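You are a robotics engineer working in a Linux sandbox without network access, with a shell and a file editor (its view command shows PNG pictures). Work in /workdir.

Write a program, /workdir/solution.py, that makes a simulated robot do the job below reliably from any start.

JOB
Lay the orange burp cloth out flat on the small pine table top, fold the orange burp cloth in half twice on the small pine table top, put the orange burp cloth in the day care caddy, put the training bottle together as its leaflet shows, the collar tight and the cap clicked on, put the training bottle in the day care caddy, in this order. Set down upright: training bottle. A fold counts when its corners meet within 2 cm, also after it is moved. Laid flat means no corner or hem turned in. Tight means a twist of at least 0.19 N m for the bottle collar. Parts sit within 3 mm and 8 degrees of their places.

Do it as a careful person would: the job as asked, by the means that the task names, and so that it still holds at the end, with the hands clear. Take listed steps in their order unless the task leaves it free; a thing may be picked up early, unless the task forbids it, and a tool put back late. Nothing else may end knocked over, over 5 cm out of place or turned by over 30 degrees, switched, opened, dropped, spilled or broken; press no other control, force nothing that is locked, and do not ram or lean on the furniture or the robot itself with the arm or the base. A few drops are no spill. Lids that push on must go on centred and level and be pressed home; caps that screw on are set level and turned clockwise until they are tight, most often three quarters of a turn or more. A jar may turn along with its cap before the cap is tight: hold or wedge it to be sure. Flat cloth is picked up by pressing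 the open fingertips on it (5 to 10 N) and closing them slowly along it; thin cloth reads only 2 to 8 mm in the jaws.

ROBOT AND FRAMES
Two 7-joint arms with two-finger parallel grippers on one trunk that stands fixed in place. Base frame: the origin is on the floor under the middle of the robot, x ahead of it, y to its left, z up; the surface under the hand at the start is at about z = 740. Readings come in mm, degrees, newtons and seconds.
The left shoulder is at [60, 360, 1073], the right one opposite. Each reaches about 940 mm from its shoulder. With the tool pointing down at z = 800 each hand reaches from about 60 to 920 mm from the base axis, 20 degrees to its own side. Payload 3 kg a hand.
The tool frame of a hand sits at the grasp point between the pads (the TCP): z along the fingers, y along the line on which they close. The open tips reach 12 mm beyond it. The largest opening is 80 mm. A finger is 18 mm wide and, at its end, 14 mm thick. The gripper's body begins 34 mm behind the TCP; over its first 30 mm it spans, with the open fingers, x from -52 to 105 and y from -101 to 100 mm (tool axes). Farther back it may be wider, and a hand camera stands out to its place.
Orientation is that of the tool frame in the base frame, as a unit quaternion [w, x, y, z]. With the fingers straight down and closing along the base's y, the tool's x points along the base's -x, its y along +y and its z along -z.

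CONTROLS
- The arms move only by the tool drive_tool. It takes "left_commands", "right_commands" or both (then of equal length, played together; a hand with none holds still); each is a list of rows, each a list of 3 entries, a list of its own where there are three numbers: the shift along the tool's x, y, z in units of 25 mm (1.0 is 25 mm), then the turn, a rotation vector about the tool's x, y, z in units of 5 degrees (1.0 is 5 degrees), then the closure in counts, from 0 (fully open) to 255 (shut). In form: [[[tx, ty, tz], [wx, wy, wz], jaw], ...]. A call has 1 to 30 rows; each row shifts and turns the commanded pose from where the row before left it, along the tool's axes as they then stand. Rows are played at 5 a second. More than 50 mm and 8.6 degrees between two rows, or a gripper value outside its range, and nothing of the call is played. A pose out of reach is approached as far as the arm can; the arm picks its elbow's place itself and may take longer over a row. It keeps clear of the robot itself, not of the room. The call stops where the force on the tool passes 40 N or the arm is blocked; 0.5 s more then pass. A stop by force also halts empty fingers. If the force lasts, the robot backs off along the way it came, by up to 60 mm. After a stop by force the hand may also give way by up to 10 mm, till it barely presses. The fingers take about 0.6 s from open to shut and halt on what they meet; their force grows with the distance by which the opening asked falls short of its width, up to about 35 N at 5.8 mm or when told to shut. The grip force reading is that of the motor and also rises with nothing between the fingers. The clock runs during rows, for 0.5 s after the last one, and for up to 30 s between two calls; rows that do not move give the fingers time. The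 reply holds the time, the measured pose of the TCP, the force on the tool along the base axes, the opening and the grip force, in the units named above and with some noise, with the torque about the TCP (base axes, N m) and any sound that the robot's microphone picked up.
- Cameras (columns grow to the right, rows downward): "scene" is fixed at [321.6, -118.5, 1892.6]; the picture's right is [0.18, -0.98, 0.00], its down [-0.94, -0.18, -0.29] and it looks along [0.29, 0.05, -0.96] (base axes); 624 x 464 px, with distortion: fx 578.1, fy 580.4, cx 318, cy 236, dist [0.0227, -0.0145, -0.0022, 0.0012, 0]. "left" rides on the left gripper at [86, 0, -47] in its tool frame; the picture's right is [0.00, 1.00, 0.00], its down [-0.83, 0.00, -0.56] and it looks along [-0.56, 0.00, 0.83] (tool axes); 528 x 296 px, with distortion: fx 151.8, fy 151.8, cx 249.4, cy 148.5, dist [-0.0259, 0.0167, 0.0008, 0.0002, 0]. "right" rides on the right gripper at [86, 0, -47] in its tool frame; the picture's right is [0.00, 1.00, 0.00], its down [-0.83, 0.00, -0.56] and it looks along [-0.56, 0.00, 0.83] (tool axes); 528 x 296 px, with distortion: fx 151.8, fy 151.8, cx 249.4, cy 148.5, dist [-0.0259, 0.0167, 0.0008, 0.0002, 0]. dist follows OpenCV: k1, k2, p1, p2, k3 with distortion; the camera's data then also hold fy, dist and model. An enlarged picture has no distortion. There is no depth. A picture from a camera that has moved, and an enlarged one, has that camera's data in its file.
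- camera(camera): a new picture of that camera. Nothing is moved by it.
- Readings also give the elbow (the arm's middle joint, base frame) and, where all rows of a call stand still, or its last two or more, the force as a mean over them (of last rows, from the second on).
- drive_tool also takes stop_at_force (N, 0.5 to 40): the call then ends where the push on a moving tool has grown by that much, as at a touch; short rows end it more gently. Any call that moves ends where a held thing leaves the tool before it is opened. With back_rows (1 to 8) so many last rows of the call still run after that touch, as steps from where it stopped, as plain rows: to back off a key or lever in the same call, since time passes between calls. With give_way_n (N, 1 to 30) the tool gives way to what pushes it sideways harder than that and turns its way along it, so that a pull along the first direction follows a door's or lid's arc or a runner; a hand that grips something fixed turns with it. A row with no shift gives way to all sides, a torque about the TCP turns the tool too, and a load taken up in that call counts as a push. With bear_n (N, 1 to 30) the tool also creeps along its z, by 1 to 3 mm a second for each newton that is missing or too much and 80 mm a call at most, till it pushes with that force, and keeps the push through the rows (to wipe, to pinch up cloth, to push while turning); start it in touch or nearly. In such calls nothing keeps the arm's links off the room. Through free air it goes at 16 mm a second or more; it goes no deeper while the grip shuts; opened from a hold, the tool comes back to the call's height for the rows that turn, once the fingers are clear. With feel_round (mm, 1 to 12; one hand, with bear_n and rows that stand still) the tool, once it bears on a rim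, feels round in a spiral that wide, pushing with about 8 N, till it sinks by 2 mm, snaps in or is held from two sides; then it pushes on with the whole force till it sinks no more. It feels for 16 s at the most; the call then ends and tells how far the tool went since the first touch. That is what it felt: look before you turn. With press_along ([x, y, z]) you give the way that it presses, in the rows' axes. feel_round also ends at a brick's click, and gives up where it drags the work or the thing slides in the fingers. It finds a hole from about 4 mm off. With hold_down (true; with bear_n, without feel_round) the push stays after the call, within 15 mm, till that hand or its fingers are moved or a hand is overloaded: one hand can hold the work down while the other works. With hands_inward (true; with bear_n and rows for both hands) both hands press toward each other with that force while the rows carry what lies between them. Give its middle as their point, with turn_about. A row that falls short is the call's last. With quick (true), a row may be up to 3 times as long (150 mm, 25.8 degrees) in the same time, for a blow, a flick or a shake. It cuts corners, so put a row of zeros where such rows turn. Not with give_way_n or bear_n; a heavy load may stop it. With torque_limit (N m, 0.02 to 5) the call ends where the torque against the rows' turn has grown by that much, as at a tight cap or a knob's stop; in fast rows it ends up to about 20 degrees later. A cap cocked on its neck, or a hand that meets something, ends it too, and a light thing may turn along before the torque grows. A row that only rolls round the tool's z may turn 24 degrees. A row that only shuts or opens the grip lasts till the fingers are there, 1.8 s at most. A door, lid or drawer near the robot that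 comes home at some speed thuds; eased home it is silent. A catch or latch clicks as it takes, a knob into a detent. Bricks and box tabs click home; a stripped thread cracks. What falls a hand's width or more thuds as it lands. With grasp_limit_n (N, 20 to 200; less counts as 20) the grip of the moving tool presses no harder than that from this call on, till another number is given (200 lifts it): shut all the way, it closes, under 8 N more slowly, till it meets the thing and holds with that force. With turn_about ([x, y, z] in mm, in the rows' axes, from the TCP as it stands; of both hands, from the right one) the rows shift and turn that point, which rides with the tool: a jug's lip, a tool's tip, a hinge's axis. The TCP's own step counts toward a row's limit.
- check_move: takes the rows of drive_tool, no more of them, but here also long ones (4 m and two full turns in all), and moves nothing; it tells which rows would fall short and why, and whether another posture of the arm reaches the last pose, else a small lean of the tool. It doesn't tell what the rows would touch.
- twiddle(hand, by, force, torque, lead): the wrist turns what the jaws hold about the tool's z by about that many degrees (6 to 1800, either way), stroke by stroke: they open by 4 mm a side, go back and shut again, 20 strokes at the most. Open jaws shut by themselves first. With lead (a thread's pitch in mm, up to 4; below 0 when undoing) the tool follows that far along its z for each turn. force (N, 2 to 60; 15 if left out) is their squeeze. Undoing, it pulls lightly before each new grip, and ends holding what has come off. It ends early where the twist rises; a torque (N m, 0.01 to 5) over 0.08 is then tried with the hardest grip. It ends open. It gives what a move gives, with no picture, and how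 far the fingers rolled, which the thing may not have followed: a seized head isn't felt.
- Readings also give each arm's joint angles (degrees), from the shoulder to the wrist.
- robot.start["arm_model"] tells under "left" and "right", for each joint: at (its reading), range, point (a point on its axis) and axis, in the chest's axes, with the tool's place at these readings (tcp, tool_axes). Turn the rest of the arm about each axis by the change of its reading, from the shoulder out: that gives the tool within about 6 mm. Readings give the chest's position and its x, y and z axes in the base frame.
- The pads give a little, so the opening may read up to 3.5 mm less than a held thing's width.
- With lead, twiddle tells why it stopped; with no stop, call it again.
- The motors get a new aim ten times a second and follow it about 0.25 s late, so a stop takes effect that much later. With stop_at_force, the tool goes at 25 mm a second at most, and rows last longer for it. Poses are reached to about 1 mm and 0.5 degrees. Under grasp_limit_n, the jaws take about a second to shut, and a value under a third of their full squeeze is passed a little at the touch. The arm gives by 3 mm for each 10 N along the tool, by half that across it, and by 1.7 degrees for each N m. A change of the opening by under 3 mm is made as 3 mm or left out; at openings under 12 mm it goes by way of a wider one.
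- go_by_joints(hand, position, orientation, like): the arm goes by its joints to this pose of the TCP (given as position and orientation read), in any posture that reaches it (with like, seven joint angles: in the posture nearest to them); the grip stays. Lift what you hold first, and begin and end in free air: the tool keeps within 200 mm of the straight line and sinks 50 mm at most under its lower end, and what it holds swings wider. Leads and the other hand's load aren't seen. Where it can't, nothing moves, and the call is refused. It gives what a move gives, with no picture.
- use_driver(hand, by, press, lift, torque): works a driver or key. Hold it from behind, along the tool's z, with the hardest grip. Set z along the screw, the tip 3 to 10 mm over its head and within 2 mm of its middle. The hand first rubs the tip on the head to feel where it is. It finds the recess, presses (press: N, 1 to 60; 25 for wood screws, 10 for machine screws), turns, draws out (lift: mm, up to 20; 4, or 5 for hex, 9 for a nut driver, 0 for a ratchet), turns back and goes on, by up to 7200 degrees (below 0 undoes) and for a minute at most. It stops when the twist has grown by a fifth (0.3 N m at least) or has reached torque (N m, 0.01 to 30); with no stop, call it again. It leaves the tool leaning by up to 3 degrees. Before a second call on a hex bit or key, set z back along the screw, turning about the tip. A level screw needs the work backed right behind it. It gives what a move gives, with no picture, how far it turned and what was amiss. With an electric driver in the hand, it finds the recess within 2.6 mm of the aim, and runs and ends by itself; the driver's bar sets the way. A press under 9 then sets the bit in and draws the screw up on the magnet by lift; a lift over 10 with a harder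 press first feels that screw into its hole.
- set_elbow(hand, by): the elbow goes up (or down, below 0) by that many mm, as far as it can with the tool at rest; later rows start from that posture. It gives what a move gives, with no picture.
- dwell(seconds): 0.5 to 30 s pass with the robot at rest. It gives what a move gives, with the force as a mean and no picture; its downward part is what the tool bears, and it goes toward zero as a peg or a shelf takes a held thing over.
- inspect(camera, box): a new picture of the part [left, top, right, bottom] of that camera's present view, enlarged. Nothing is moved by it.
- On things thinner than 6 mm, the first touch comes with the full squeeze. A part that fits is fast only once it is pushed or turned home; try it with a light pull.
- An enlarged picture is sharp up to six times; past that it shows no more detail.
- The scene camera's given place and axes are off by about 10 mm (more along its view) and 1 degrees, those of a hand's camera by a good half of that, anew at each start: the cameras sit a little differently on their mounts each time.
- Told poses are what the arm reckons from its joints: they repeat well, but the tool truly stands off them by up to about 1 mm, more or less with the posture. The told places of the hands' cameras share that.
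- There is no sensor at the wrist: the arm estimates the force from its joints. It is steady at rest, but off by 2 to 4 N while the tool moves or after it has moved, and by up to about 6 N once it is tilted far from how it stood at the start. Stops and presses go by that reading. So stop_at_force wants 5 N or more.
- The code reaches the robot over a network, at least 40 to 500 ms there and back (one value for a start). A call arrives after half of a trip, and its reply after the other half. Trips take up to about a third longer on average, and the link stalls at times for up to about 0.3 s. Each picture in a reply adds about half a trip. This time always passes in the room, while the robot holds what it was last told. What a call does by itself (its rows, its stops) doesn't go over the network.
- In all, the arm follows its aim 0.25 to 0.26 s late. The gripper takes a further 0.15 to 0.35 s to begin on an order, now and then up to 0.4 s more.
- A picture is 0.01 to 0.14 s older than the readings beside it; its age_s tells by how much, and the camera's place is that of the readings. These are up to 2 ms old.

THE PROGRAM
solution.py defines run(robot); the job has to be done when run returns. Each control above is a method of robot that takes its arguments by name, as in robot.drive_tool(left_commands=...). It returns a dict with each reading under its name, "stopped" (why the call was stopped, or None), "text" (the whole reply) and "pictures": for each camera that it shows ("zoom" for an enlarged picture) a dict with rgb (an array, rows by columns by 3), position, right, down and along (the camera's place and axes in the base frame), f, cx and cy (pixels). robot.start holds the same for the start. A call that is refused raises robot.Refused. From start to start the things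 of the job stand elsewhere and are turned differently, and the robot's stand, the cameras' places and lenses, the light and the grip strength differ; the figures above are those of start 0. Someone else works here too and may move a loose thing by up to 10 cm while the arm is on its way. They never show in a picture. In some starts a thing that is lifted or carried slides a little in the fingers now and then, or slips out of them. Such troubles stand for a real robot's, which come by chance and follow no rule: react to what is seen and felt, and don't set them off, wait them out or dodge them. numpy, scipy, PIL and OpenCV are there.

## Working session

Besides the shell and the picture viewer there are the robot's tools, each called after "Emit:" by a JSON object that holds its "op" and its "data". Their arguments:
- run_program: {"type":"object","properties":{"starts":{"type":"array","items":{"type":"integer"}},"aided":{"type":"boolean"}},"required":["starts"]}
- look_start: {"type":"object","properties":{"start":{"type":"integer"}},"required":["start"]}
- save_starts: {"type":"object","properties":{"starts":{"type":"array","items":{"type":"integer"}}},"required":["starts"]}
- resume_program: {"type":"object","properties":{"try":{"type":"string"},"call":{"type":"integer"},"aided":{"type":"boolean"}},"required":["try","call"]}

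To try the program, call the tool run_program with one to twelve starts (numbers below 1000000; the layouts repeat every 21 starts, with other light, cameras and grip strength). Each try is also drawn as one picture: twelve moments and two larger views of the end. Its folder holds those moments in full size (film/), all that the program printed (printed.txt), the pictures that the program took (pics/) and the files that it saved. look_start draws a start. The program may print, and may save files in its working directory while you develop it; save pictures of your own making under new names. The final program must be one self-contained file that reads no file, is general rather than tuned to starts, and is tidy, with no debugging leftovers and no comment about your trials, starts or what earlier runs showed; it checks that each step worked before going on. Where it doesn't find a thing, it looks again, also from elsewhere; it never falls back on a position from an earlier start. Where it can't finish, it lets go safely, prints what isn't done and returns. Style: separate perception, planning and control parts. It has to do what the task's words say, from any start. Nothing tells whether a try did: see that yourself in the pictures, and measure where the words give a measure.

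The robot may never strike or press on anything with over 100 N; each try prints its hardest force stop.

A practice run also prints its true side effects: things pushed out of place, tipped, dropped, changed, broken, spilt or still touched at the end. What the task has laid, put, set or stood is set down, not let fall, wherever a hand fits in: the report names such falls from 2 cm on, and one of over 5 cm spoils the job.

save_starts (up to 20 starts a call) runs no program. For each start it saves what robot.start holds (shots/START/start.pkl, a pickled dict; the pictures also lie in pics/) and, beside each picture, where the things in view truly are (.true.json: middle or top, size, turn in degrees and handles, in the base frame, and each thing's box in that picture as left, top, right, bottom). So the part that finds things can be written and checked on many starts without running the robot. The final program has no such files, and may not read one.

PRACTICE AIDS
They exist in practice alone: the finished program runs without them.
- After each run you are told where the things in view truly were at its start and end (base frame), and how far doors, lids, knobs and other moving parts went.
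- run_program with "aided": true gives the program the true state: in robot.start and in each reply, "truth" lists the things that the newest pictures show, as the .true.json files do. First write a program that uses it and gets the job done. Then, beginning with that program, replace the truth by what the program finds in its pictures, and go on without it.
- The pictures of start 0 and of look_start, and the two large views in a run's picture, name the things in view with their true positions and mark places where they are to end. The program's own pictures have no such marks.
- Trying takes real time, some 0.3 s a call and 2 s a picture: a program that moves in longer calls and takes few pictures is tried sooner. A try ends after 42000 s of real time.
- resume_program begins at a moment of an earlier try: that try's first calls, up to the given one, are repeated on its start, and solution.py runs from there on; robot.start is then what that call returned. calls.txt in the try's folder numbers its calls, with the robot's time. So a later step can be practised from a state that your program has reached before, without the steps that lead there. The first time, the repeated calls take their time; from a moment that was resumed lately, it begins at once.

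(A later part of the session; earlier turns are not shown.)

```bash
cd /workdir; cat src/50_planning.py src/60_station.py
```

```text
# ======================================================================================
# Planning
# ======================================================================================

UPPER_ARM, FOREARM = 327.0, 393.0
NEAREST, FARTHEST, YAW_RANGE = 225.0, 700.0, 157.0
SAFE_Z, CROSSING_Z, HOVER_Z, ON_CLOTH_Z = 1090.0, 950.0, 850.0, 753.0
CARRY_HEIGHT = 14.0
PITCHES = (0, 7, -7, 14, -14, 20, -20, 27, 34, 41)
REST = {LEFT: pose((400, 380), SAFE_Z, -90), RIGHT: pose((570, -320), SAFE_Z, 90)}


@dataclass(frozen=True)
class Grip:
    """How a part is held: the TCP's height over its base, its width there, and the opening before the hold."""
    height: float
    width: float
    opening: float


GRIPS = {BOTTLE: Grip(92, 41.5, 66), BAND: Grip(23, 64, 80), RING: Grip(13.5, 59, 78), VENT: Grip(27, 22, 42),
         NIPPLE: Grip(36.3, 10.5, 40), COLLAR: Grip(22, 52.5, 72), CAP: Grip(28, 46, 66), WHOLE: Grip(124, 51, 72)}
FALLEN_GRIPS = {**GRIPS, BAND: Grip(9, 64, 80), VENT: Grip(11, 41, 60), NIPPLE: Grip(3, 41, 60),
                COLLAR: Grip(10, 52.5, 72), CAP: Grip(8, 51, 70)}
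ANY_GRIP = Grip(26, 0, FULL_OPENING)
WRIST_BOX = np.array([[(-145, -145, -260), (145, 145, -150)]], float)


def hand_for(place):
    return LEFT if place[1] > 30 else RIGHT


def wrist_from_shoulder(hand, hand_pose):
    along = tool_axes(hand_pose)[:, 2]
    flange = hand_pose[:3] - 207 * along - SHOULDER[hand]
    return flange - 88 * unit(flange - (flange @ along) * along)


def stretch(hand, hand_pose):
    return np.linalg.norm(wrist_from_shoulder(hand, hand_pose))


def keeps_wrist_bent(hand, hand_pose):
    """Whether the tool stays well off the forearm's line, where the wrist would flip over."""
    wrist = wrist_from_shoulder(hand, hand_pose)
    length = np.linalg.norm(wrist)
    at_wrist = np.arccos(min((FOREARM ** 2 + length ** 2 - UPPER_ARM ** 2) / (2 * FOREARM * length), 1.0))
    outward, aside = turned(hand_pose[4:], -bearing(hand_pose[:2] - SHOULDER[hand][:2]))
    bend = 78 - np.degrees(at_wrist - np.arcsin(wrist[2] / length)) + outward
    return bend > 4 or abs(aside) > max(20.0, -outward)


def in_reach(hand, *poses, nearest=NEAREST):
    return all(nearest <= stretch(hand, p) <= FARTHEST and abs(p[3] - middle_yaw(hand, p)) <= YAW_RANGE + 0.1
               for p in poses)


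def is_easy(hand, hand_pose):
    return in_reach(hand, hand_pose) and keeps_wrist_bent(hand, hand_pose)


def within_yaw_range(hand, hand_pose):
    middle = middle_yaw(hand, hand_pose)
    return pose(hand_pose, hand_pose[2], np.clip(hand_pose[3], middle - YAW_RANGE, middle + YAW_RANGE), hand_pose[4:])


def plan_lookout(hand, camera_xy, distance, yaw, tilt):
    """The pose for a view from straight over camera_xy, or of the same spot from as near as the arm reaches."""
    outward = unit(np.asarray(camera_xy) - SHOULDER[hand][:2])
    for offset in np.outer(sorted(range(-400, 300, 10), key=abs), outward):
        squint = np.degrees(np.arctan(offset @ heading(yaw) / distance))
        goal = within_yaw_range(hand, camera_over([*(camera_xy + offset), TABLE_Z], distance, yaw, tilt + squint))
        if NEAREST <= stretch(hand, goal) <= FARTHEST - 10:
            return goal
    raise Trouble("a place on the table is out of the cameras' reach")


def between(start, goal, step=25.0, turn=10.0):
    """Poses along the straight way from start to goal, without start."""
    change = goal - start
    count = int(np.ceil(max(np.linalg.norm(change[:3]) / step, (abs(change[3]) + np.hypot(*change[4:])) / turn, 1)))
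    return [start + change * i / count for i in range(1, count + 1)]


def track_along(way, step=25.0, turn=10.0):
    return [way[0], *(p for a, b in zip(way, way[1:]) for p in between(a, b, step, turn))]


def hand_boxes(opening, load=None):
    """The hand, and a held part with room to sag, as boxes in the tool's axes: (low corner, high corner)."""
    half = opening / 2
    boxes = [((-9, -half - 14, -12), (9, half + 14, TIP)), ((-11, -half - 34, -34), (11, half + 34, -12)),
             ((-32, -101, -100), (32, 101, -34)), ((-52, -45, -100), (110, 45, -34)),
             ((-60, -60, -300), (60, 60, -100))]
    if load:
        boxes.append(((-load.span, -load.span, GRIPS[load].height - load.height),
                      (load.span, load.span, GRIPS[load].height + CARRY_HEIGHT)))
    return np.array(boxes, float)


def clearance(points, poses, boxes):
    """The least distance between the obstacle points and the hand's boxes at any of the poses."""
    least = np.inf
    for hand_pose in poses:
        near = points[np.linalg.norm(points[:, :2] - hand_pose[:2], axis=1) < 220 + 2 * np.hypot(*hand_pose[4:])]
        local = ((near - hand_pose[:3]) @ tool_axes(hand_pose))[:, None]
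        gaps = np.maximum(np.maximum(boxes[:, 0] - local, local - boxes[:, 1]), 0)
        least = min(least, np.linalg.norm(gaps, axis=2).min(initial=np.inf))
    return least


def is_over_table(hand_pose, boxes):
    up = tool_axes(hand_pose)[2]
    return hand_pose[2] + (boxes * up).min(1).sum(1).min() > TABLE_Z + 2


def first_clear(hand, ways, points, boxes):
    """The first of the ways, each a list of poses, that is within reach and clear of the obstacle points, or None."""
    for way in ways:
        if in_reach(hand, *way, nearest=190.0) and clearance(points, track_along(way), boxes) > 4:
            return way
    return None


@dataclass
class Scene:
    """Where things are: places holds the parts that stand on the table, fitted those that are on the bottle."""
    table: Box
    caddy: Box
    leaflet: Box
    places: dict
    fitted: tuple = ()
    handles: float = 0.0
    cloth_on_table: bool = True

    @property
    def stack_top(self):
        return max([TABLE_Z + BOTTLE.height] + [SEAT_Z[part] + part.height for part in self.fitted if part is not RING])

    def marks(self, part):
        """The parts, with their base heights, by which a thing that stands on the table is best seen."""
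        on_it = self.fitted if part in (BOTTLE, WHOLE) else ()
        return [(mark, SEAT_Z[mark]) for mark in (BAND, RING) if mark in on_it] or [(part, TABLE_Z)]

    def ring_z(self, part):
        """The height of the handle ring if it is, or is on, that part."""
        return dict(self.marks(part)).get(RING)

    @property
    def front(self):
        return self.table.low[0]

    @property
    def parts_area(self):
        """The corners of the part of the table on which the bottle's parts are looked for."""
        return self.table.low + [0, 250], self.table.high + [-60, 10]

    def could_stand(self, part, xy):
        """Rules out places where something white would be taken for the bottle, or the collar for the cap."""
        free = (self.leaflet.distance(xy) > 10) & (self.table.distance(xy) < 5)
        if part is CAP and COLLAR in self.places:
            free &= np.linalg.norm(xy - self.places[COLLAR], axis=-1) > 40
        return free

    def obstacles(self, without=()):
        """Points on everything that a hand could run into."""
        line = np.linspace(-1, 1, 23)
        rim = np.concatenate([self.caddy.point(a, b) for a, b in ((line, 1), (line, -1), (1, line), (-1, line))])
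        layers = [(rim, CADDY_RIM_Z), (rim, TABLE_Z + 30)]
        layers += [(self.leaflet.point(depth, line), TABLE_Z + LEAFLET_HEIGHT * (1 - abs(depth)))
                   for depth in np.linspace(-1, 0.4, 15)]
        next_door = np.c_[self.table.centre[0] + line * TABLE_SIZE[0] / 2, np.full(len(line), self.table.high[1])]
        layers += [(next_door + [0, aside], TABLE_Z + 36) for aside in (35, 70, 105)]
        layers += [(next_door[14:] + [0, 125], TABLE_Z + height) for height in range(60, 280, 40)]
        circle = heading(np.arange(0.0, 360.0, 20.0)).T
        for part, place in self.places.items():
            if part in without:
                continue
            layers += [(place + radius * circle, TABLE_Z + height) for radius, height in part.profile]
            if part in (BOTTLE, WHOLE):
                layers += [(place + 30 * circle, z) for z in np.linspace(TABLE_Z + 20, self.stack_top, 6)]
            if self.ring_z(part):
                layers += [(place + np.outer([-radius, radius], heading(self.handles)), self.ring_z(part) + height)
                           for radius, height in HANDLES.profile]
        return np.concatenate([np.c_[xy, np.full(len(xy), z)] for xy, z in layers])


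def drawn_in(hand, hand_pose):
    """The pose, shifted level toward the shoulder as far as it lies beyond the arm's reach."""
    inward = unit(SHOULDER[hand][:2] - hand_pose[:2])
    for _ in range(3):
        hand_pose = shifted(hand_pose, *(max(0.0, stretch(hand, hand_pose) - FARTHEST) * inward))
    return hand_pose


def plan_route(scene, hand, start, goal, boxes, without=()):
    """Waypoints up or down, across and on to goal: as low as is clear, if need be by the lane before the leaflet."""
    points, clear_x = scene.obstacles(without), scene.leaflet.low[0] - 130
    low, high = sorted((start[2], goal[2]))
    usual, top = np.clip(CROSSING_Z, low, high), max(high, SAFE_Z)
    for z in [*np.arange(usual, top, 20.0), top]:
        first, last = (drawn_in(hand, at_height(p, z)) for p in (start, goal))
        detour = [shifted(p, dx=min(0.0, clear_x - p[0])) for p in (first, last)]
        for way in ([first, last], [first, *detour, last]):
            if clearance(points, track_along(way)[1:], boxes) > 10:
                return [*way, goal]
    return [first, last, goal]


def plan_low_carry(scene, hand, start, goal, boxes, load):
    """Waypoints that keep a held part just over the bare table as far as they can, so that a slip does little harm."""
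    points, end = scene.obstacles([load]), at_height(goal, start[2])
    aside = heading(bearing(end - start) + 90.0)
    options = [(3 * np.linalg.norm((end - start)[:2]) - 50, [])]

    def is_clear(p):
        return in_reach(hand, p) and scene.table.distance(p[:2]) < -10 and clearance(points, [p], boxes) > 8

    for share, offset in product((0.5, 0.2, 0.8), range(-160, 161, 40)):
        corner = shifted(start + share * (end - start), *(offset * aside))
        first_leg = between(start, corner, 15.0)
        track = list(takewhile(is_clear, first_leg + between(corner, end, 15.0)))
        if track:
            way = [corner] * bool(offset and len(track) > len(first_leg)) + track[-1:]
            options.append((3 * np.linalg.norm((end - track[-1])[:2]) + 0.5 * abs(offset), way))
    return min(options, key=lambda option: option[0])[1]


def gripping(place, z, yaw, pitch):
    """A pose whose wrist leans about the jaw axis only, so that an upright part stays upright at any yaw."""
    return pose(place, z, yaw, pitch * heading(yaw))


def plan_grasp(scene, hand, part, place, near_yaw, pitches=PITCHES, handles=None, grip=None):
    """The pose in which to take a part from place, or to leave it there, and its clearance; None if out of reach."""
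    grip = grip or GRIPS[part]
    points, boxes, z, options = scene.obstacles([part]), hand_boxes(grip.opening), TABLE_Z + grip.height, []
    for pitch in pitches:
        for yaw in middle_yaw(hand, place) + np.arange(-150.0, 151.0, 10.0):
            grasp = gripping(place, z + 0.15 * abs(pitch), yaw, pitch)
            askew = 0.0 if handles is None else abs(wrap(yaw - handles, period=180.0))
            if askew <= 35 and in_reach(hand, grasp, shifted(grasp, dz=100)):
                room = clearance(points, [grasp, shifted(grasp, dz=40)], boxes)
                cost = (abs(pitch) + 0.02 * abs(yaw - near_yaw) + 0.1 * askew - 3 * min(room, 8) - min(room, 25)
                        + 25 * (not keeps_wrist_bent(hand, grasp)))
                options.append((cost, grasp, room))
        if options and pitch == 0 and min(options, key=lambda option: option[0])[2] > 8:
            break
    return min(options, key=lambda option: option[0])[1:] if options else None


def backed_off(hand_pose, distance):
    return shifted(hand_pose, *(-distance * tool_axes(hand_pose)[:, 2]))


def plan_rolls(hand, part, lie, boxes):
    """Grips across a fallen part's axis, each with the pitch and height at which it then stands nearly upright."""
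    waist = (GRIPS if lie.tilt < 30 else FALLEN_GRIPS)[part].height
    hold, body = lie.on_axis(waist), lie.circles(part).reshape(-1, 3)
    if part is WHOLE:
        body = np.vstack([body, *lie.circles(HANDLES, SEAT_Z[RING] - TABLE_Z)])
    heights = {left: Lie.resting(part, np.zeros(2), left, 0.0).on_axis(waist)[2] for left in range(0, 125, 5)}
    bearings, rolls = [lie.toward] if lie.tilt % 180 else range(0, 180, 30), []
    for toward, side, pitch in product(bearings, (1, -1), range(-70, 71, 5)):
        grip = backed_off(gripping(hold, hold[2], wrap(toward + 90 - 90 * side, middle_yaw(hand, hold)), pitch), 4.0)
        if is_easy(hand, grip) and is_over_table(grip, boxes) and clearance(body, [grip], boxes[2:]) > 3:
            options = [(2 * left + drop, pitch - side * (lie.tilt - left), z + drop)
                       for (left, z), drop in product(heights.items(), (1, 7, 13)) if left <= lie.tilt]
            for cost, last, z in sorted(options):
                if is_over_table(backed_off(gripping(hold, z, 0.0, last), 4.0), boxes):
                    rolls.append((cost + 0.2 * max(abs(pitch), abs(last)), grip, last, z))
                    break
    return [roll[1:] for roll in sorted(rolls, key=lambda roll: roll[0])]


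def plan_standing_up(scene, hand, part, lie):
    """Ways, best first, that take a fallen part, roll the wrist over in the air and let the part down on its foot."""
    points, boxes = scene.obstacles([part]), np.vstack([hand_boxes(FALLEN_GRIPS[part].opening), WRIST_BOX])
    places, room = free_places(scene, part)
    places = places[np.argsort(0.1 * np.linalg.norm(places - lie.foot[:2], axis=1) - np.minimum(room, 50))[:400:20]]
    for grip, pitch, z in plan_rolls(hand, part, lie, boxes):
        top = 20 + max(grip[2], TABLE_Z + np.linalg.norm(lie.circles(part) - grip[:3], axis=2).max())
        lifted = at_height(grip, top)
        taking = [pose(grip, CROSSING_Z, grip[3]), backed_off(grip, 70.0), grip, lifted]
        if first_clear(hand, [taking], points, boxes):
            releases = (backed_off(gripping(place, z, grip[3] + turn, pitch), 4.0)
                        for place in places for turn in sorted(range(-300, 301, 30), key=abs))
            ways = ([lifted, pose(lifted, top, grip[3]), pose(p, top, p[3]), at_height(p, top), p,
                     backed_off(p, 70.0)] for p in releases if is_easy(hand, p))
            if leaving := first_clear(hand, ways, points, boxes):
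                yield taking + leaving[1:]


def plan_flat_cloth(scene):
    """Where the cloth is to lie flat: square to the table, between the caddy, the leaflet and the front edge."""
    x = min(max(540.0, scene.front + 170), scene.leaflet.low[0] - CLOTH_SIZE[0] / 2 - 50)
    return Box(np.array([x, scene.caddy.high[1] + 42 + CLOTH_SIZE[1] / 2]), CLOTH_SIZE)
< truncated lines 300-360 >
...oduct(range(28, 70, 4), leans, (90, 45, 135, 0, -45)),
                     key=lambda choice: 2 * choice[0] + np.linalg.norm(choice[1]) + 20 * (choice[2] < 0))
    ways = ([pose(corner + inset * inward, ON_CLOTH_Z + 0.15 * np.linalg.norm(lean), -side * yaw, lean)
             for corner, inward in ends] for inset, lean, yaw in choices)
    return first_clear(hand, ways, scene.obstacles(), hand_boxes(0.0))


def plan_spreading(scene, cloth, flat):
    """The next pull, hand -> way, on the diagonal that needs it most; by one hand if there is no room for two."""
    misses = np.linalg.norm(cloth.corners - flat.corners, axis=1)
    for right, left in sorted(((0, 2), (1, 3)), key=lambda pair: (
            np.linalg.norm(cloth.corners[pair[0]] - cloth.corners[pair[1]]) - misses[[*pair]].max())):
        ways = {hand: way for hand, index in ((LEFT, left), (RIGHT, right))
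                if (way := plan_corner_pull(scene, hand, cloth, flat, index))}
        wrists = [way[0][:3] - 200 * tool_axes(way[0])[:, 2] for way in ways.values()]
        if len(ways) == 2 and np.linalg.norm(wrists[0] - wrists[1]) > 270:
            return ways
        for hand, (start, goal) in ways.items():
            if (goal - start)[:2] @ unit(start[:2] - cloth.corners.mean(0)) > 25:
                return {hand: [start, goal]}
    raise Trouble("there is no room for the hands at the cloth's corners")


def plan_first_fold(scene, cloth):
    """For each hand, the pinch on the cloth's middle line, then the way that lays both halves down together."""
    middles = {RIGHT: cloth.corners[:2].mean(0), LEFT: cloth.corners[2:].mean(0)}
    across = unit(middles[LEFT] - middles[RIGHT])
    along, points, ways = turned(across, -90.0), scene.obstacles(), {}
    stations = ((0, 0), (0, 135), (-130, 135), (-130, 118), (-80, 98), (30, 30), (70, 11), (100, 19))
    for hand, outward in ((LEFT, across), (RIGHT, -across)):
        options = ([pose(middles[hand] + (ahead - 3) * along - inset * outward, ON_CLOTH_Z + 0.15 * lean + up,
                         bearing(-outward), -lean * outward) for ahead, up in stations]
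                   for inset in (16, 24, 32) for lean in (0, 8, 16, 22))
        ways[hand] = first_clear(hand, options, points, hand_boxes(48.0))
        if ways[hand] is None:
            raise Trouble(f"there is no room for the {hand} hand at the cloth")
    return ways


def scooping(tip, roll, opening=0.0):
    """The pose, jaws along x and wrist leaning back by roll, that has the near finger's inner tip at tip."""
    result = pose(tip, tip[2], 90.0, (-roll, 0.0))
    result[:3] += tool_axes(result) @ [0.0, -opening / 2, -TIP]
    return result


def plan_scoop(front, y, roll):
    """Places for the near fingertip: down before the table, in under the overhanging hems, up onto the top."""
    depth = FULL_OPENING * np.sin(np.radians(roll)) - 5
    stations = ((-39, 80), (-39, 0), (-35, -0.55 * depth), (-23, -0.83 * depth), (-7, -depth), (-4, -5), (0, 4),
                (7.5, 5))
    return [np.array([front + ahead, y, TABLE_Z + up]) for ahead, up in stations]


def plan_edge_place(scene):
    """The y at which the cloth is scooped off the front edge: clear of the caddy and not too near the shoulder."""
    for y in np.arange(max(scene.caddy.high[1] + 135, -110.0), 0.0, 10.0):
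        if stretch(RIGHT, scooping(plan_scoop(scene.front, y - 15, 25.0)[0], 25.0, FULL_OPENING)) > 215:
            break
    return y


def plan_second_fold(held, goal):
    """The way on which the scooped hems roll over from the fingertips' place held to goal."""
    return [scooping(held + [15, 0, 31], 10), scooping(held + [60, 0, 52], -8), scooping(held + [130, 0, 52], -15),
            scooping(goal + [-50, 0, 23], 0), scooping(goal, 0)]


def plan_laying_in(caddy, hanging):
    """The way that lays the cloth, which hangs that far from the fingertips, along the far half of the caddy."""
    first = CADDY_SIZE[0] / 2 - CADDY_WALL - 30
    last = first - hanging - 15
    stations = ((first, 254), (first, hanging + 8), (first - 25, hanging - 15), (last + 20, 46), (last, 14),
                (last - 40, 14))
    return [pose(caddy.centre + turned([along, 16.0], caddy.yaw), CADDY_FLOOR_Z + up + TIP, 90 + caddy.yaw)
            for along, up in stations]


def plan_standing_in(caddy, cloth):
    """The pose in which the right hand leaves the bottle in the caddy, between its near wall and the cloth."""
    wall = CADDY_WALL - CADDY_SIZE[0] / 2
    hems = turned(cloth.outline - caddy.centre, -caddy.yaw)[:, 0].min()
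    place = caddy.centre + turned([np.clip((wall + hems) / 2, wall + 44, wall + 62), 0.0], caddy.yaw)
    for pitch in (0, 7, 14, 20):
        release = gripping(place, CADDY_FLOOR_Z + GRIPS[WHOLE].height + 0.15 * pitch, 0.0, pitch)
        if in_reach(RIGHT, release, shifted(release, dz=100)):
            break
    return release


# ======================================================================================
# The job: looking around and moving about
# ======================================================================================

class Station:
    """The robot at its table, with what it knows of the scene."""

    def __init__(self, robot):
        self.arms = Arms(robot)
        self.eyes = Eyes(robot, self.arms)
        self.scene = None
        self.load = {LEFT: None, RIGHT: None}

    def travel(self, hand, goal, opening=None):
        """Takes a hand to goal past everything on the table; slowly if it carries a part."""
        load, start = self.load[hand], self.arms.pose(hand)
        step = 14.0 if load else 40.0
        boxes = hand_boxes(max(self.arms.opening(hand), opening or 0.0), load)
        route = []
        if load and start[2] < TABLE_Z + GRIPS[load].height + 2 * CARRY_HEIGHT:
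            route = plan_low_carry(self.scene, hand, start, goal, boxes, load)
        route += plan_route(self.scene, hand, [start, *route][-1], goal, boxes, [load])
        if opening is not None:
            self.arms.asked_opening[hand] = opening
        for waypoint in route[:-1]:
            if not self.arms.is_at({hand: waypoint}, 3.0):
                if hand == RIGHT:
                    self.arms.straighten(RIGHT)
                self.arms.move(hand, waypoint, step=step)
        if hand == RIGHT:
            self.arms.straighten(RIGHT)
        self.arms.move(hand, goal, step=step)

    def rest(self, *hands):
        for hand in hands:
            if np.linalg.norm(self.arms.pose(hand) - REST[hand]) > 10:
                self.travel(hand, REST[hand])
                self.arms.straighten(hand)

    def look_down(self, hand, camera_xy, distance, yaw, tilt, *window):
        self.travel(hand, plan_lookout(hand, camera_xy, distance, yaw, tilt), FULL_OPENING)
        return self.eyes.look(hand, *window)

    def calibrate(self):
        """Learns both hand cameras; returns the views taken for that."""
        hands, pictures = {LEFT: 210.0, RIGHT: -190.0}, {LEFT: [], RIGHT: []}
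        self.arms.move_together({hand: pose(self.arms.pose(hand), SAFE_Z) for hand in hands})
        for yaw, tilt in ((0, 22), (-55, 22), (0, 0), (55, 22)):
            self.arms.move_together({hand: camera_over([470.0, y, TABLE_Z], 390.0, yaw, tilt)
                                     for hand, y in hands.items()}, rest=1)
            for hand in hands:
                pictures[hand].append(self.eyes.picture(hand))
        return [view for hand in hands for view in self.eyes.calibrate(hand, pictures[hand])]

    def survey(self):
        views = self.calibrate()
        self.arms.move(LEFT, REST[LEFT])
        table = self.search("table", find_table, views, [(540, -100), (400, 0)], 390.0, 15.0)
        x, y = max(table.low[0] + 130, 440.0), table.centre[1]
        leaflet = self.search("leaflet", lambda seen: find_leaflet(seen[-1:], table), [],
                              [(x, y), (x + 60, y + 60), (x, y - 80)], 390.0, 0.0)
        self.scene = Scene(table, Box(table.centre, np.zeros(2)), leaflet, {})
        self.locate_caddy()
        self.rest(RIGHT)
        self.locate_parts(PARTS)

    def search(self, name, finder, views, lookouts, distance, tilt):
        """Runs finder on the views at hand, then with more that the right hand takes from high up."""
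        for lookout in [None] * bool(views) + lookouts:
            if lookout is not None:
                self.arms.try_move({RIGHT: [camera_over([*lookout, TABLE_Z], distance, 0.0, tilt)]}, rest=1)
                views = views + [self.eyes.look(RIGHT)]
            found = finder(views)
            if found is not None:
                return found
        raise Trouble(f"the {name} was not found")

    def locate_caddy(self):
        table = self.scene.table
        for along, across in ((200, 170), (140, 260), (260, 240)):
            view = self.look_down(RIGHT, np.maximum(table.low + [along, across], [480, -420]), 390.0, 0.0, 22.0)
            caddy = find_caddy([view], table)
            if caddy is not None:
                self.scene.caddy = caddy
                return
        raise Trouble("the caddy was not found")

    def look_into_caddy(self):
        """The cloth as it lies in the caddy."""
        caddy = self.scene.caddy
        for along in (0.3, 0.0, 0.5):
            view = self.look_down(RIGHT, caddy.point(along, 0), 300.0, 90.0, 22.0, caddy.centre, CADDY_SIZE / 2 + 10)
            cloth = find_cloth(view, caddy.centre, CADDY_SIZE / 2 + 10, {}, CADDY_FLOOR_Z + 6)
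            if cloth is not None and caddy.distance(cloth.outline).max() < 0:
                return cloth
        raise Trouble("the cloth does not lie in the caddy")

    def look_across(self, lookouts, distance, half, target=None):
        """Views from over the lookouts, each by the hand on that side, of a target or of what lies under them."""
        views = []
        for lookout in lookouts:
            hand = hand_for(lookout)
            self.rest(OTHER[hand])
            views.append(self.look_down(hand, lookout, distance, REST[hand][3], 20.0,
                                        lookout if target is None else target, half, (TABLE_Z, TABLE_Z + 30)))
        self.rest(RIGHT)
        return views

    def scan_table(self, *first):
        """Views from any lookouts that are to come first, then of the table's left part from other sides each time."""
        offsets = (((170, -170), (340, -170)), ((120, -20), (400, -40)), ((150, -450), (300, -450)))
        for lookouts in (*first, *(self.scene.table.corners[3] + offsets)):
            yield self.look_across(lookouts, 400.0, np.array([280, 240]))

    def locate_parts(self, parts):
        """Finds upright parts on the table."""
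        missing = list(parts)
        for views in self.scan_table():
            missing = [part for part in missing if not self.note_part(views, part, *self.scene.parts_area, 0.3)]
            if not missing:
                return
        raise Trouble(f"the {missing[0].name} was not found standing on the table")

    def find_fallen(self, part):
        """Looks for a part that is not where it was and notes its place; returns how it lies, or None if it stands."""
        marks = [(BELLY, TABLE_Z), (CAP, SEAT_Z[CAP])] if part is WHOLE else [(part, TABLE_Z)]
        table, lost_at = self.scene.table, self.scene.places[part]
        grid = Grid(*((table.low, table.high) if part is WHOLE else self.scene.parts_area), 4.0)
        allowed = partial(self.scene.could_stand, part)
        preference = allowed(grid.xy) * 500 / (500 + np.linalg.norm(grid.xy - lost_at, axis=2))
        for overview in self.scan_table([lost_at]):
            for _ in range(2):
                near, strength = find_patch(overview, marks[-1][0].colour, grid, preference)
                if strength < 0.1:
                    break
                views = self.look_across(near + [(0, 0), (-140, 0), (-20, 90)], 330.0, 35 + 0.8 * part.height, near)
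                if self.note_part(views, part, near - 60, near + 61, 0.65):
                    return None
                lie, match = find_lie(views, part, marks, near, allowed)
                if match > 0.2 and (lie.tilt > 5 or lie.foot[2] > TABLE_Z + 10):
                    self.scene.places[part] = lie.on_axis(part.height / 2)[:2]
                    return lie
                if self.note_part(views, part, near - 60, near + 61, 0.3):
                    return None
                preference[np.linalg.norm(grid.xy - near, axis=2) < 50] = 0
        raise Trouble(f"the {part.name} was not found on the table")

    def note_part(self, views, part, low, high, least):
        """Notes where a part stands if the views show it well enough between these corners; returns whether they do."""
        scene, marks = self.scene, self.scene.marks(part)
        place, score = find_upright(views, marks, low, high, allowed=partial(scene.could_stand, part))
        against_white = part is BOTTLE and place[1] > scene.table.high[1] - 50
        if score < (0.6 * least if against_white or marks[0][0] is not part else least):
            return False
        scene.places[part] = place
        if scene.ring_z(part):
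            scene.handles = find_handles(views, place, scene.ring_z(part))
        return True

    def sight(self, hand, part):
        """Looks at a part's place from where the hand is; returns whether it stands there, and notes just where."""
        place = self.scene.places[part]
        view = self.eyes.look(hand, place, 62.0, (TABLE_Z, TABLE_Z + part.height))
        return self.note_part([view], part, place - 20, place + 21, 0.3)

    def touch_down(self, hand, lowest, force=5.0, step=1.5):
        """Lowers a hand till it touches something or its TCP is at lowest; returns whether it touched."""
        goal = at_height(self.arms.pose(hand), lowest)
        return self.arms.try_move({hand: [goal]}, step=step, stop_at_force=force) is not None

    def lift(self, hands, by, step=30.0):
        """Takes the push off slowly, then goes straight up."""
        poses = {hand: self.arms.pose(hand) for hand in hands}
        self.arms.try_move({hand: [shifted(p, dz=10)] for hand, p in poses.items()}, step=5.0)
        self.arms.try_move({hand: [shifted(p, dz=by)] for hand, p in poses.items()}, step=step)

    def lift_to(self, hand, z):
        self.lift([hand], max(10.0, z - self.arms.pose(hand)[2]))

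    def let_go(self):
        """Sets down whatever the hands hold and takes them clear."""
        for hand in (LEFT, RIGHT):
            with suppress(Trouble):
                if self.arms.asked_opening[hand] == 0 and self.arms.opening(hand) > 0.6:
                    self.touch_down(hand, TABLE_Z + TIP + 5, force=6.0, step=5.0)
                    self.arms.set_opening([hand], min(self.arms.opening(hand) + 20, FULL_OPENING))
            with suppress(Trouble):
                self.load[hand] = None
                self.lift_to(hand, 980.0)
                if self.scene:
                    self.rest(hand)
```

```bash
cd /workdir; cat src/70_cloth.py src/90_run.py
```

```text
# ======================================================================================
# The job: the cloth
# ======================================================================================

STRIP_SIZE = CLOTH_SIZE * [0.5, 1.0]
FOLDED_SIZE = CLOTH_SIZE / 2
STRIP_OVERHANG, STACK_OVERHANG = 14.0, 19.5


class ClothWork:
    """Spreads the cloth, folds it twice and lays it into the caddy."""

    def __init__(self, station):
        self.station, self.arms, self.eyes, self.scene = station, station.arms, station.eyes, station.scene
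        self.cloth = None

    # ---------------------------------------------------------------- looking at it and sliding it

    def look(self, expected=None, yaw=0.0, distance=340.0):
        """Measures the cloth from above: close up where it is expected, else from high over the table."""
        table, places = self.scene.table, self.scene.places
        self.station.rest(LEFT)
        if expected is not None:
            half = (expected.high - expected.low) / 2 + 45
            view = self.station.look_down(RIGHT, expected.centre, distance, yaw, 22.0, expected.centre, half)
            self.cloth = find_cloth(view, expected.centre, half, places)
            if self.cloth is not None:
                return self.cloth
        x, y = max(self.scene.front + 230, 500.0), table.centre[1]
        for lookout in ((x, y), (x - 100, y), (x + 80, y), (x, y - 150), (x, y + 150)):
            view = self.station.look_down(RIGHT, lookout, 440.0, 0.0, 20.0)
            rough = find_cloth(view, table.centre, TABLE_SIZE / 2 + [80, 0], places)
            if rough is not None:
                centre, half = rough.box.centre, (rough.box.high - rough.box.low) / 2 + 25
                self.cloth = find_cloth(self.eyes.look(RIGHT, centre, half), centre, half, places) or rough
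                return self.cloth
        raise Trouble("the cloth was not found")

    def press(self, starts, opening):
        """Sets the fingertips on the cloth, unless a last look shows that it has moved; returns whether it did."""
        for hand in (RIGHT, LEFT):
            if hand in starts:
                self.station.travel(hand, at_height(starts[hand], HOVER_Z), opening)
            else:
                self.station.rest(hand)
        if any(cloth_has_moved(self.eyes.look(hand), self.cloth, start[:2]) for hand, start in starts.items()):
            return False
        self.arms.move_together({hand: shifted(start, dz=36) for hand, start in starts.items()}, step=25.0)
        self.arms.try_move({hand: [shifted(start, dz=12)] for hand, start in starts.items()}, step=8.0)
        for hand in starts:
            self.station.touch_down(hand, ON_CLOTH_Z - 15)
        return True

    def slide(self, ways, opening, step):
        """Presses on the cloth at each way's first pose and slides it through the others; returns whether it did."""
        if not self.press({hand: way[0] for hand, way in ways.items()}, opening):
            return False
        self.arms.hold(ways, 2, bear_n=5)
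        for leg in list(zip(*ways.values()))[1:]:
            goals = {hand: [at_height(p, self.arms.pose(hand)[2])] for hand, p in zip(ways, leg)}
            self.arms.try_move(goals, step=step, turn=4.0, bear_n=5)
        self.station.lift(ways, HOVER_Z - ON_CLOTH_Z)
        return True

    # ---------------------------------------------------------------- spreading it

    def lies_flat(self, least_area):
        corners = self.cloth.corners
        sides = np.linalg.norm(np.roll(corners, -1, axis=0) - corners, axis=1)
        diagonals = np.linalg.norm(corners[:2] - corners[2:], axis=1)
        return (self.cloth.area > least_area * CLOTH_SIZE.prod() and np.abs(sides - np.tile(CLOTH_SIZE, 2)).max() < 8
                and diagonals.min() > np.linalg.norm(CLOTH_SIZE) - 8)

    def lay_flat(self):
        """Pulls opposite corners apart, one diagonal at a time, till the cloth lies flat where it is to be folded."""
        flat = plan_flat_cloth(self.scene)
        self.look()
        for pulls in range(9):
            misses = np.linalg.norm(self.cloth.corners - flat.corners, axis=1)
            in_place = misses.max() < 25 and self.cloth.box.low[1] > flat.low[1] - 9
            if in_place and self.lies_flat(0.968 if pulls < 3 else 0.95):
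                return
            self.slide(plan_spreading(self.scene, self.cloth, flat), 0.0, 6.0)
            self.look(flat, distance=380.0)
        raise Trouble("the cloth did not come to lie flat")

    # ---------------------------------------------------------------- folding it

    def pinch(self, hands, opening):
        """Closes the fingertips along the cloth that they press on; returns whether all hands hold some of it."""
        self.arms.hold(hands, 3, bear_n=11, grasp_limit_n=200)
        for _ in range(4):
            widths = [*np.arange(opening - 8, 1, -8.0), 0.0, 0.0, 0.0, 0.0]
            self.arms.drive({hand: [((0, 0, 0), (0, 0, 0), width) for width in widths] for hand in hands}, bear_n=11)
            opening = max(self.arms.opening(hand) for hand in hands)
            if opening < 4:
                break
        return all(0.6 < self.arms.opening(hand) < 9 for hand in hands)

    def pinched_evenly(self, hand, slack):
        """Whether the two halves reach equally far from the pinch, with no pleat in either."""
        near, far = find_halves(self.eyes.look(hand), self.arms.pose(hand), self.cloth.box.yaw)
        return near + far > 229 - slack and abs(far - near - 6) < 8 + slack

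    def fold_once(self):
        """Lifts the cloth by its middle line and lays the two hanging halves down on each other."""
        for slack in (0.0, 0.0, 1.5, 3.0, 4.5, 6.0):
            ways = plan_first_fold(self.scene, self.cloth)
            if self.press({hand: way[0] for hand, way in ways.items()}, 48.0):
                if self.pinch(ways, 48.0) and all(self.pinched_evenly(hand, slack) for hand in ways):
                    break
                self.arms.set_opening(ways, 64.0, rows=3, bear_n=5)
                self.station.lift(ways, HOVER_Z - ON_CLOTH_Z)
            self.lay_flat()
        else:
            raise Trouble("the cloth could not be pinched up evenly")
        self.arms.try_move({hand: [shifted(way[0], dz=10)] for hand, way in ways.items()}, step=5.0)
        for leg in range(1, len(ways[RIGHT]) - 1):
            self.arms.try_move({hand: [way[leg]] for hand, way in ways.items()}, step=14.0)
        self.arms.set_opening(ways, 14.0)
        self.arms.try_move({hand: way[-1:] for hand, way in ways.items()}, step=6.0)
        self.station.lift(ways, 130.0)
        self.check_fold(self.look(Box(self.cloth.box.centre + [10, 0], STRIP_SIZE)), STRIP_SIZE)

    @staticmethod
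    def check_fold(cloth, size):
        misfit = np.abs(np.sort(cloth.box.size) - size)
        if (misfit > np.maximum(0.085 * size, 20)).any() or cloth.area < 0.85 * size.prod():
            raise Trouble("the corners of the fold do not meet")

    def turn_to_edge(self, turn, wanted):
        """Turns the cloth by about that angle so that it lies lengthways, its hems as far as wanted over the edge."""
        half, caddy_side = self.cloth.box.size.max() / 2, self.scene.caddy.high[1]
        y = plan_edge_place(self.scene)
        pivot = np.array([self.scene.front + max(half, 150.0), max(y, caddy_side + half + 30)])
        for slack in np.arange(2.0, 6.1, 0.5):
            box = self.cloth.box
            turn = wrap(-box.yaw - (0.0 if box.size[0] > box.size[1] else 90.0), turn, 180.0)
            twist = turn + np.clip(0.7 * turn, -4, 4)
            goal = np.array([self.scene.front - wanted + box.size.max() / 2, y])
            if abs(turn) >= 20:
                way, step = [(pivot, 0.1 * twist), (pivot, twist), (goal, twist)], 8.0
            else:
                overhang = self.measure_overhang()
                if max(abs(turn), abs(overhang - wanted)) < slack and abs(box.centre[1] - y) < 20:
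                    return overhang
                goal[0] = box.centre[0] + overhang - wanted
                way, step = [(goal, twist if abs(turn) > 2 else 0.0)], 3.0
            if self.slide({RIGHT: [pose(xy, ON_CLOTH_Z, yaw) for xy, yaw in [(box.centre, 0.0), *way]]}, 78.0, step):
                turn = 0.0
            self.look(Box(goal, np.sort(box.size)[::-1]), 90.0, 280.0)
        raise Trouble("the cloth could not be brought to the table's edge")

    def measure_overhang(self):
        """How far the hems stand out over the front edge, seen from straight above it."""
        edge = np.array([self.scene.front, self.cloth.box.centre[1]])
        lookout = (max(edge[0], 270.0), edge[1])
        view = self.station.look_down(RIGHT, lookout, 230.0, 90.0, 22.0, edge, np.array([60, 135]))
        self.scene.table.centre[0] += find_front_edge(view, self.scene.table, edge[1]) - self.scene.front
        return find_hem(view, np.array([self.scene.front + 60, edge[1]]), 180.0, 100.0) - 60

    def scoop(self, x, y):
        """Grips the hems over the edge at x from below and above; returns where the fingertips are, or None."""
        for roll in (25.0, 22.0, 19.0, 16.0):
            tips = plan_scoop(x, y, roll)
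            way = [scooping(tip, roll, FULL_OPENING) for tip in tips]
            self.station.travel(RIGHT, way[0], FULL_OPENING)
            if self.arms.can_follow(RIGHT, [shifted(p, dx=-4) for p in way]):
                break
        else:
            raise Trouble("the table's front edge is out of reach")
        self.arms.move(RIGHT, way[1], step=20.0)
        if self.arms.try_move({RIGHT: way[2:]}, step=7.0, stop_at_force=12.0) is None:
            widths = list(np.linspace(FULL_OPENING, 0, 9)[1:])
            self.arms.follow({RIGHT: [scooping(tips[-1], roll, w) for w in [FULL_OPENING] * 2 + widths]},
                             widths + [0.0, 0.0], grasp_limit_n=200)
            if 1.0 < self.arms.opening(RIGHT) < 9.0:
                return tips[-1]
            self.arms.set_opening([RIGHT], max(30.0, self.arms.opening(RIGHT)))
        here = self.arms.pose(RIGHT)
        self.arms.try_move({RIGHT: [shifted(here, dx=-6), shifted(here, dx=min(-6.0, way[0][0] - here[0]), dz=15),
                                    way[0]]}, step=10.0)
        return None

    def scoop_at_edge(self, turn, wanted, corner, aside):
        """Turns the hems to the edge and grips them that far left of a corner; returns the tips and the overhang."""
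        for margin in (0.0, 2.0, 3.0):
            overhang = self.turn_to_edge(turn, wanted)
            held = self.scoop(self.scene.front - margin, self.cloth.corners[corner, 1] + aside)
            if held is not None:
                return held, overhang
            turn = 0.0
            self.look(self.cloth.box, 90.0, 280.0)
        raise Trouble("the cloth's hems could not be gripped")

    def fold_again(self):
        """Takes one end of the strip and rolls it over onto the other end."""
        held, overhang = self.scoop_at_edge(90.0, STRIP_OVERHANG, 0, 56.0)
        far_corner = self.cloth.corners[1]
        goal = np.array([far_corner[0] - overhang - 11, far_corner[1] + 53, TABLE_Z + 16])
        self.arms.try_move({RIGHT: plan_second_fold(held, goal)}, step=16.0, turn=7.0)
        self.arms.set_opening([RIGHT], 50.0, rows=2)
        self.arms.try_move({RIGHT: [shifted(self.arms.pose(RIGHT), dx=48)]}, step=7.0)
        self.station.lift([RIGHT], 100.0)
        self.check_fold(self.look(Box(far_corner + [-93, 68], FOLDED_SIZE[::-1]), 90.0, 280.0), FOLDED_SIZE)

    def fold(self):
        self.fold_once()
        self.fold_again()

    # ---------------------------------------------------------------- packing it

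    def pack(self):
        """Takes the folded cloth by all its hems, so that they stay together, and lays it into the caddy."""
        self.station.locate_caddy()
        held, overhang = self.scoop_at_edge(180.0, STACK_OVERHANG, 3, -52.0)
        up = [scooping(held + [ahead, 0, rise], roll)
              for ahead, rise, roll in ((10, 50, 10), (60, 120, 0), (130, 175, 0), (150, 250, 0))]
        self.arms.try_move({RIGHT: up}, step=16.0)
        way = plan_laying_in(self.scene.caddy, FOLDED_SIZE[1] - overhang - 7.5)
        self.arms.straighten(RIGHT)
        self.arms.move(RIGHT, way[0], step=25.0)
        self.arms.straighten(RIGHT)
        self.arms.try_move({RIGHT: way[1:-1]}, step=12.0)
        self.arms.set_opening([RIGHT], 44.0)
        self.arms.try_move({RIGHT: way[-1:]}, step=7.0)
        self.station.lift([RIGHT], 150.0)
        self.check_fold(self.station.look_into_caddy(), FOLDED_SIZE)
        self.scene.cloth_on_table = False


# ======================================================================================
# The job
# ======================================================================================

STEPS = ("lay the cloth out flat", "fold the cloth in half twice", "put the cloth in the caddy",
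         "put the bottle together", "put the bottle in the caddy")


def do_job(station, done):
    """Does the steps in their order and adds each one to done once it has been seen to have worked."""
    station.survey()
    cloth, bottle = ClothWork(station), BottleWork(station)
    bottle.clear_cloth_zone()
    for step, action in zip(STEPS, (cloth.lay_flat, cloth.fold, cloth.pack, bottle.assemble, bottle.pack)):
        action()
        done.append(step)
    station.rest(LEFT, RIGHT)


def run(robot):
    station, done = Station(robot), []
    try:
        do_job(station, done)
    except (Trouble, robot.Refused) as trouble:
        with suppress(robot.Refused):
            station.let_go()
        print(f"Stopped: {trouble}.")
    left = [step for step in STEPS if step not in done]
    print("Not done: " + "; ".join(left) + "." if left else "The job is done.")
```

```bash
cd /workdir; sed -n 295,365p src/50_planning.py
```

```text
def plan_flat_cloth(scene):
    """Where the cloth is to lie flat: square to the table, between the caddy, the leaflet and the front edge."""
    x = min(max(540.0, scene.front + 170), scene.leaflet.low[0] - CLOTH_SIZE[0] / 2 - 50)
    return Box(np.array([x, scene.caddy.high[1] + 42 + CLOTH_SIZE[1] / 2]), CLOTH_SIZE)


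def cloth_zone_gap(scene, part, places):
    """How far a part at these places stays clear of all that the cloth and the hands sweep while folding."""
    flat = plan_flat_cloth(scene)
    low, high = np.array([scene.front - 100, flat.low[1]]), flat.high + 14
    gap = Box((low + high) / 2, high - low).distance(places)
    if part is not BOTTLE:
        return gap - part.span - 4
    camera_lane = Box(np.array([flat.centre[0] + 20, flat.high[1]]), np.array([250.0, 190.0]))
    return np.minimum(gap - 85, camera_lane.distance(places) - part.span - 8)


def free_places(scene, part):
    """Places on the left hand's side, off the cloth's zone, with the room that a part would have there."""
    grid = Grid((scene.front + 45, -20), scene.table.high - [100, 35], 10.0)
    places = grid.xy.reshape(-1, 2)
    room = scene.leaflet.distance(places) - 110
    for other, place in scene.places.items():
        if other is not part:
            gap = other.span + part.span + 30 * (other is BOTTLE)
            room = np.minimum(room, np.linalg.norm(places - place, axis=1) - gap)
    distance = np.linalg.norm(places - SHOULDER[LEFT][:2], axis=1)
    usable = (distance > 315) & (distance < 760)
    if scene.cloth_on_table:
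        usable &= cloth_zone_gap(scene, part, places) > 5
    return places[usable], room[usable]


def plan_parking(scene, part):
    """A free place for a part, near to where it stands."""
    places, room = free_places(scene, part)
    way = np.linalg.norm(places - scene.places[part], axis=1)
    best = np.argmax(np.minimum(room, 40) - 0.04 * way)
    if room[best] < 5:
        raise Trouble(f"there is no room to set the {part.name} aside")
    return places[best]


def plan_bench(scene, part):
    """A place to work on a part: clear of everything, off the edge and within easy reach of both hands."""
    places, room = free_places(scene, part)
    wanted = np.array([np.clip(scene.front + 190, 460.0, 600.0), 0.0])
    return places[np.argmax(np.minimum(room, 70) - 0.2 * np.linalg.norm(places - wanted, axis=1))]


def plan_room(scene, part):
    """A free place to which the bottle can slide without passing a part that is beside it."""
    places, room = free_places(scene, BOTTLE)
    ways = places - scene.places[BOTTLE]
    blocked = ways @ (scene.places[part] - scene.places[BOTTLE]) > 0
    return places[np.argmax(np.minimum(room, 85) - 0.2 * np.linalg.norm(ways, axis=1) - 1000 * blocked)]


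def plan_corner_pull(scene, hand, cloth, flat, index):
    """Where a hand's shut fingertips press on a corner and where they slide it; None if there is no room for that."""
    side = 1 if hand == LEFT else -1
    ends = [(c[index], unit(c[(index + 2) % 4] - c[index])) for c in (cloth.corners, flat.corners)]
    aside, back = np.array([0.0, -side]), unit(SHOULDER[hand][:2] - cloth.corners[index])
    leans = [np.zeros(2)] + [angle * way for angle in (8, 16, 22) for way in (aside, back, unit(aside + back))]
    choices = sorted(product(range(28, 70, 4), leans, (90, 45, 135, 0, -45)),
                     key=lambda choice: 2 * choice[0] + np.linalg.norm(choice[1]) + 20 * (choice[2] < 0))
    ways = ([pose(corner + inset * inward, ON_CLOTH_Z + 0.15 * np.linalg.norm(lean), -side * yaw, lean)
             for corner, inward in ends] for inset, lean, yaw in choices)
    return first_clear(hand, ways, scene.obstacles(), hand_boxes(0.0))
```

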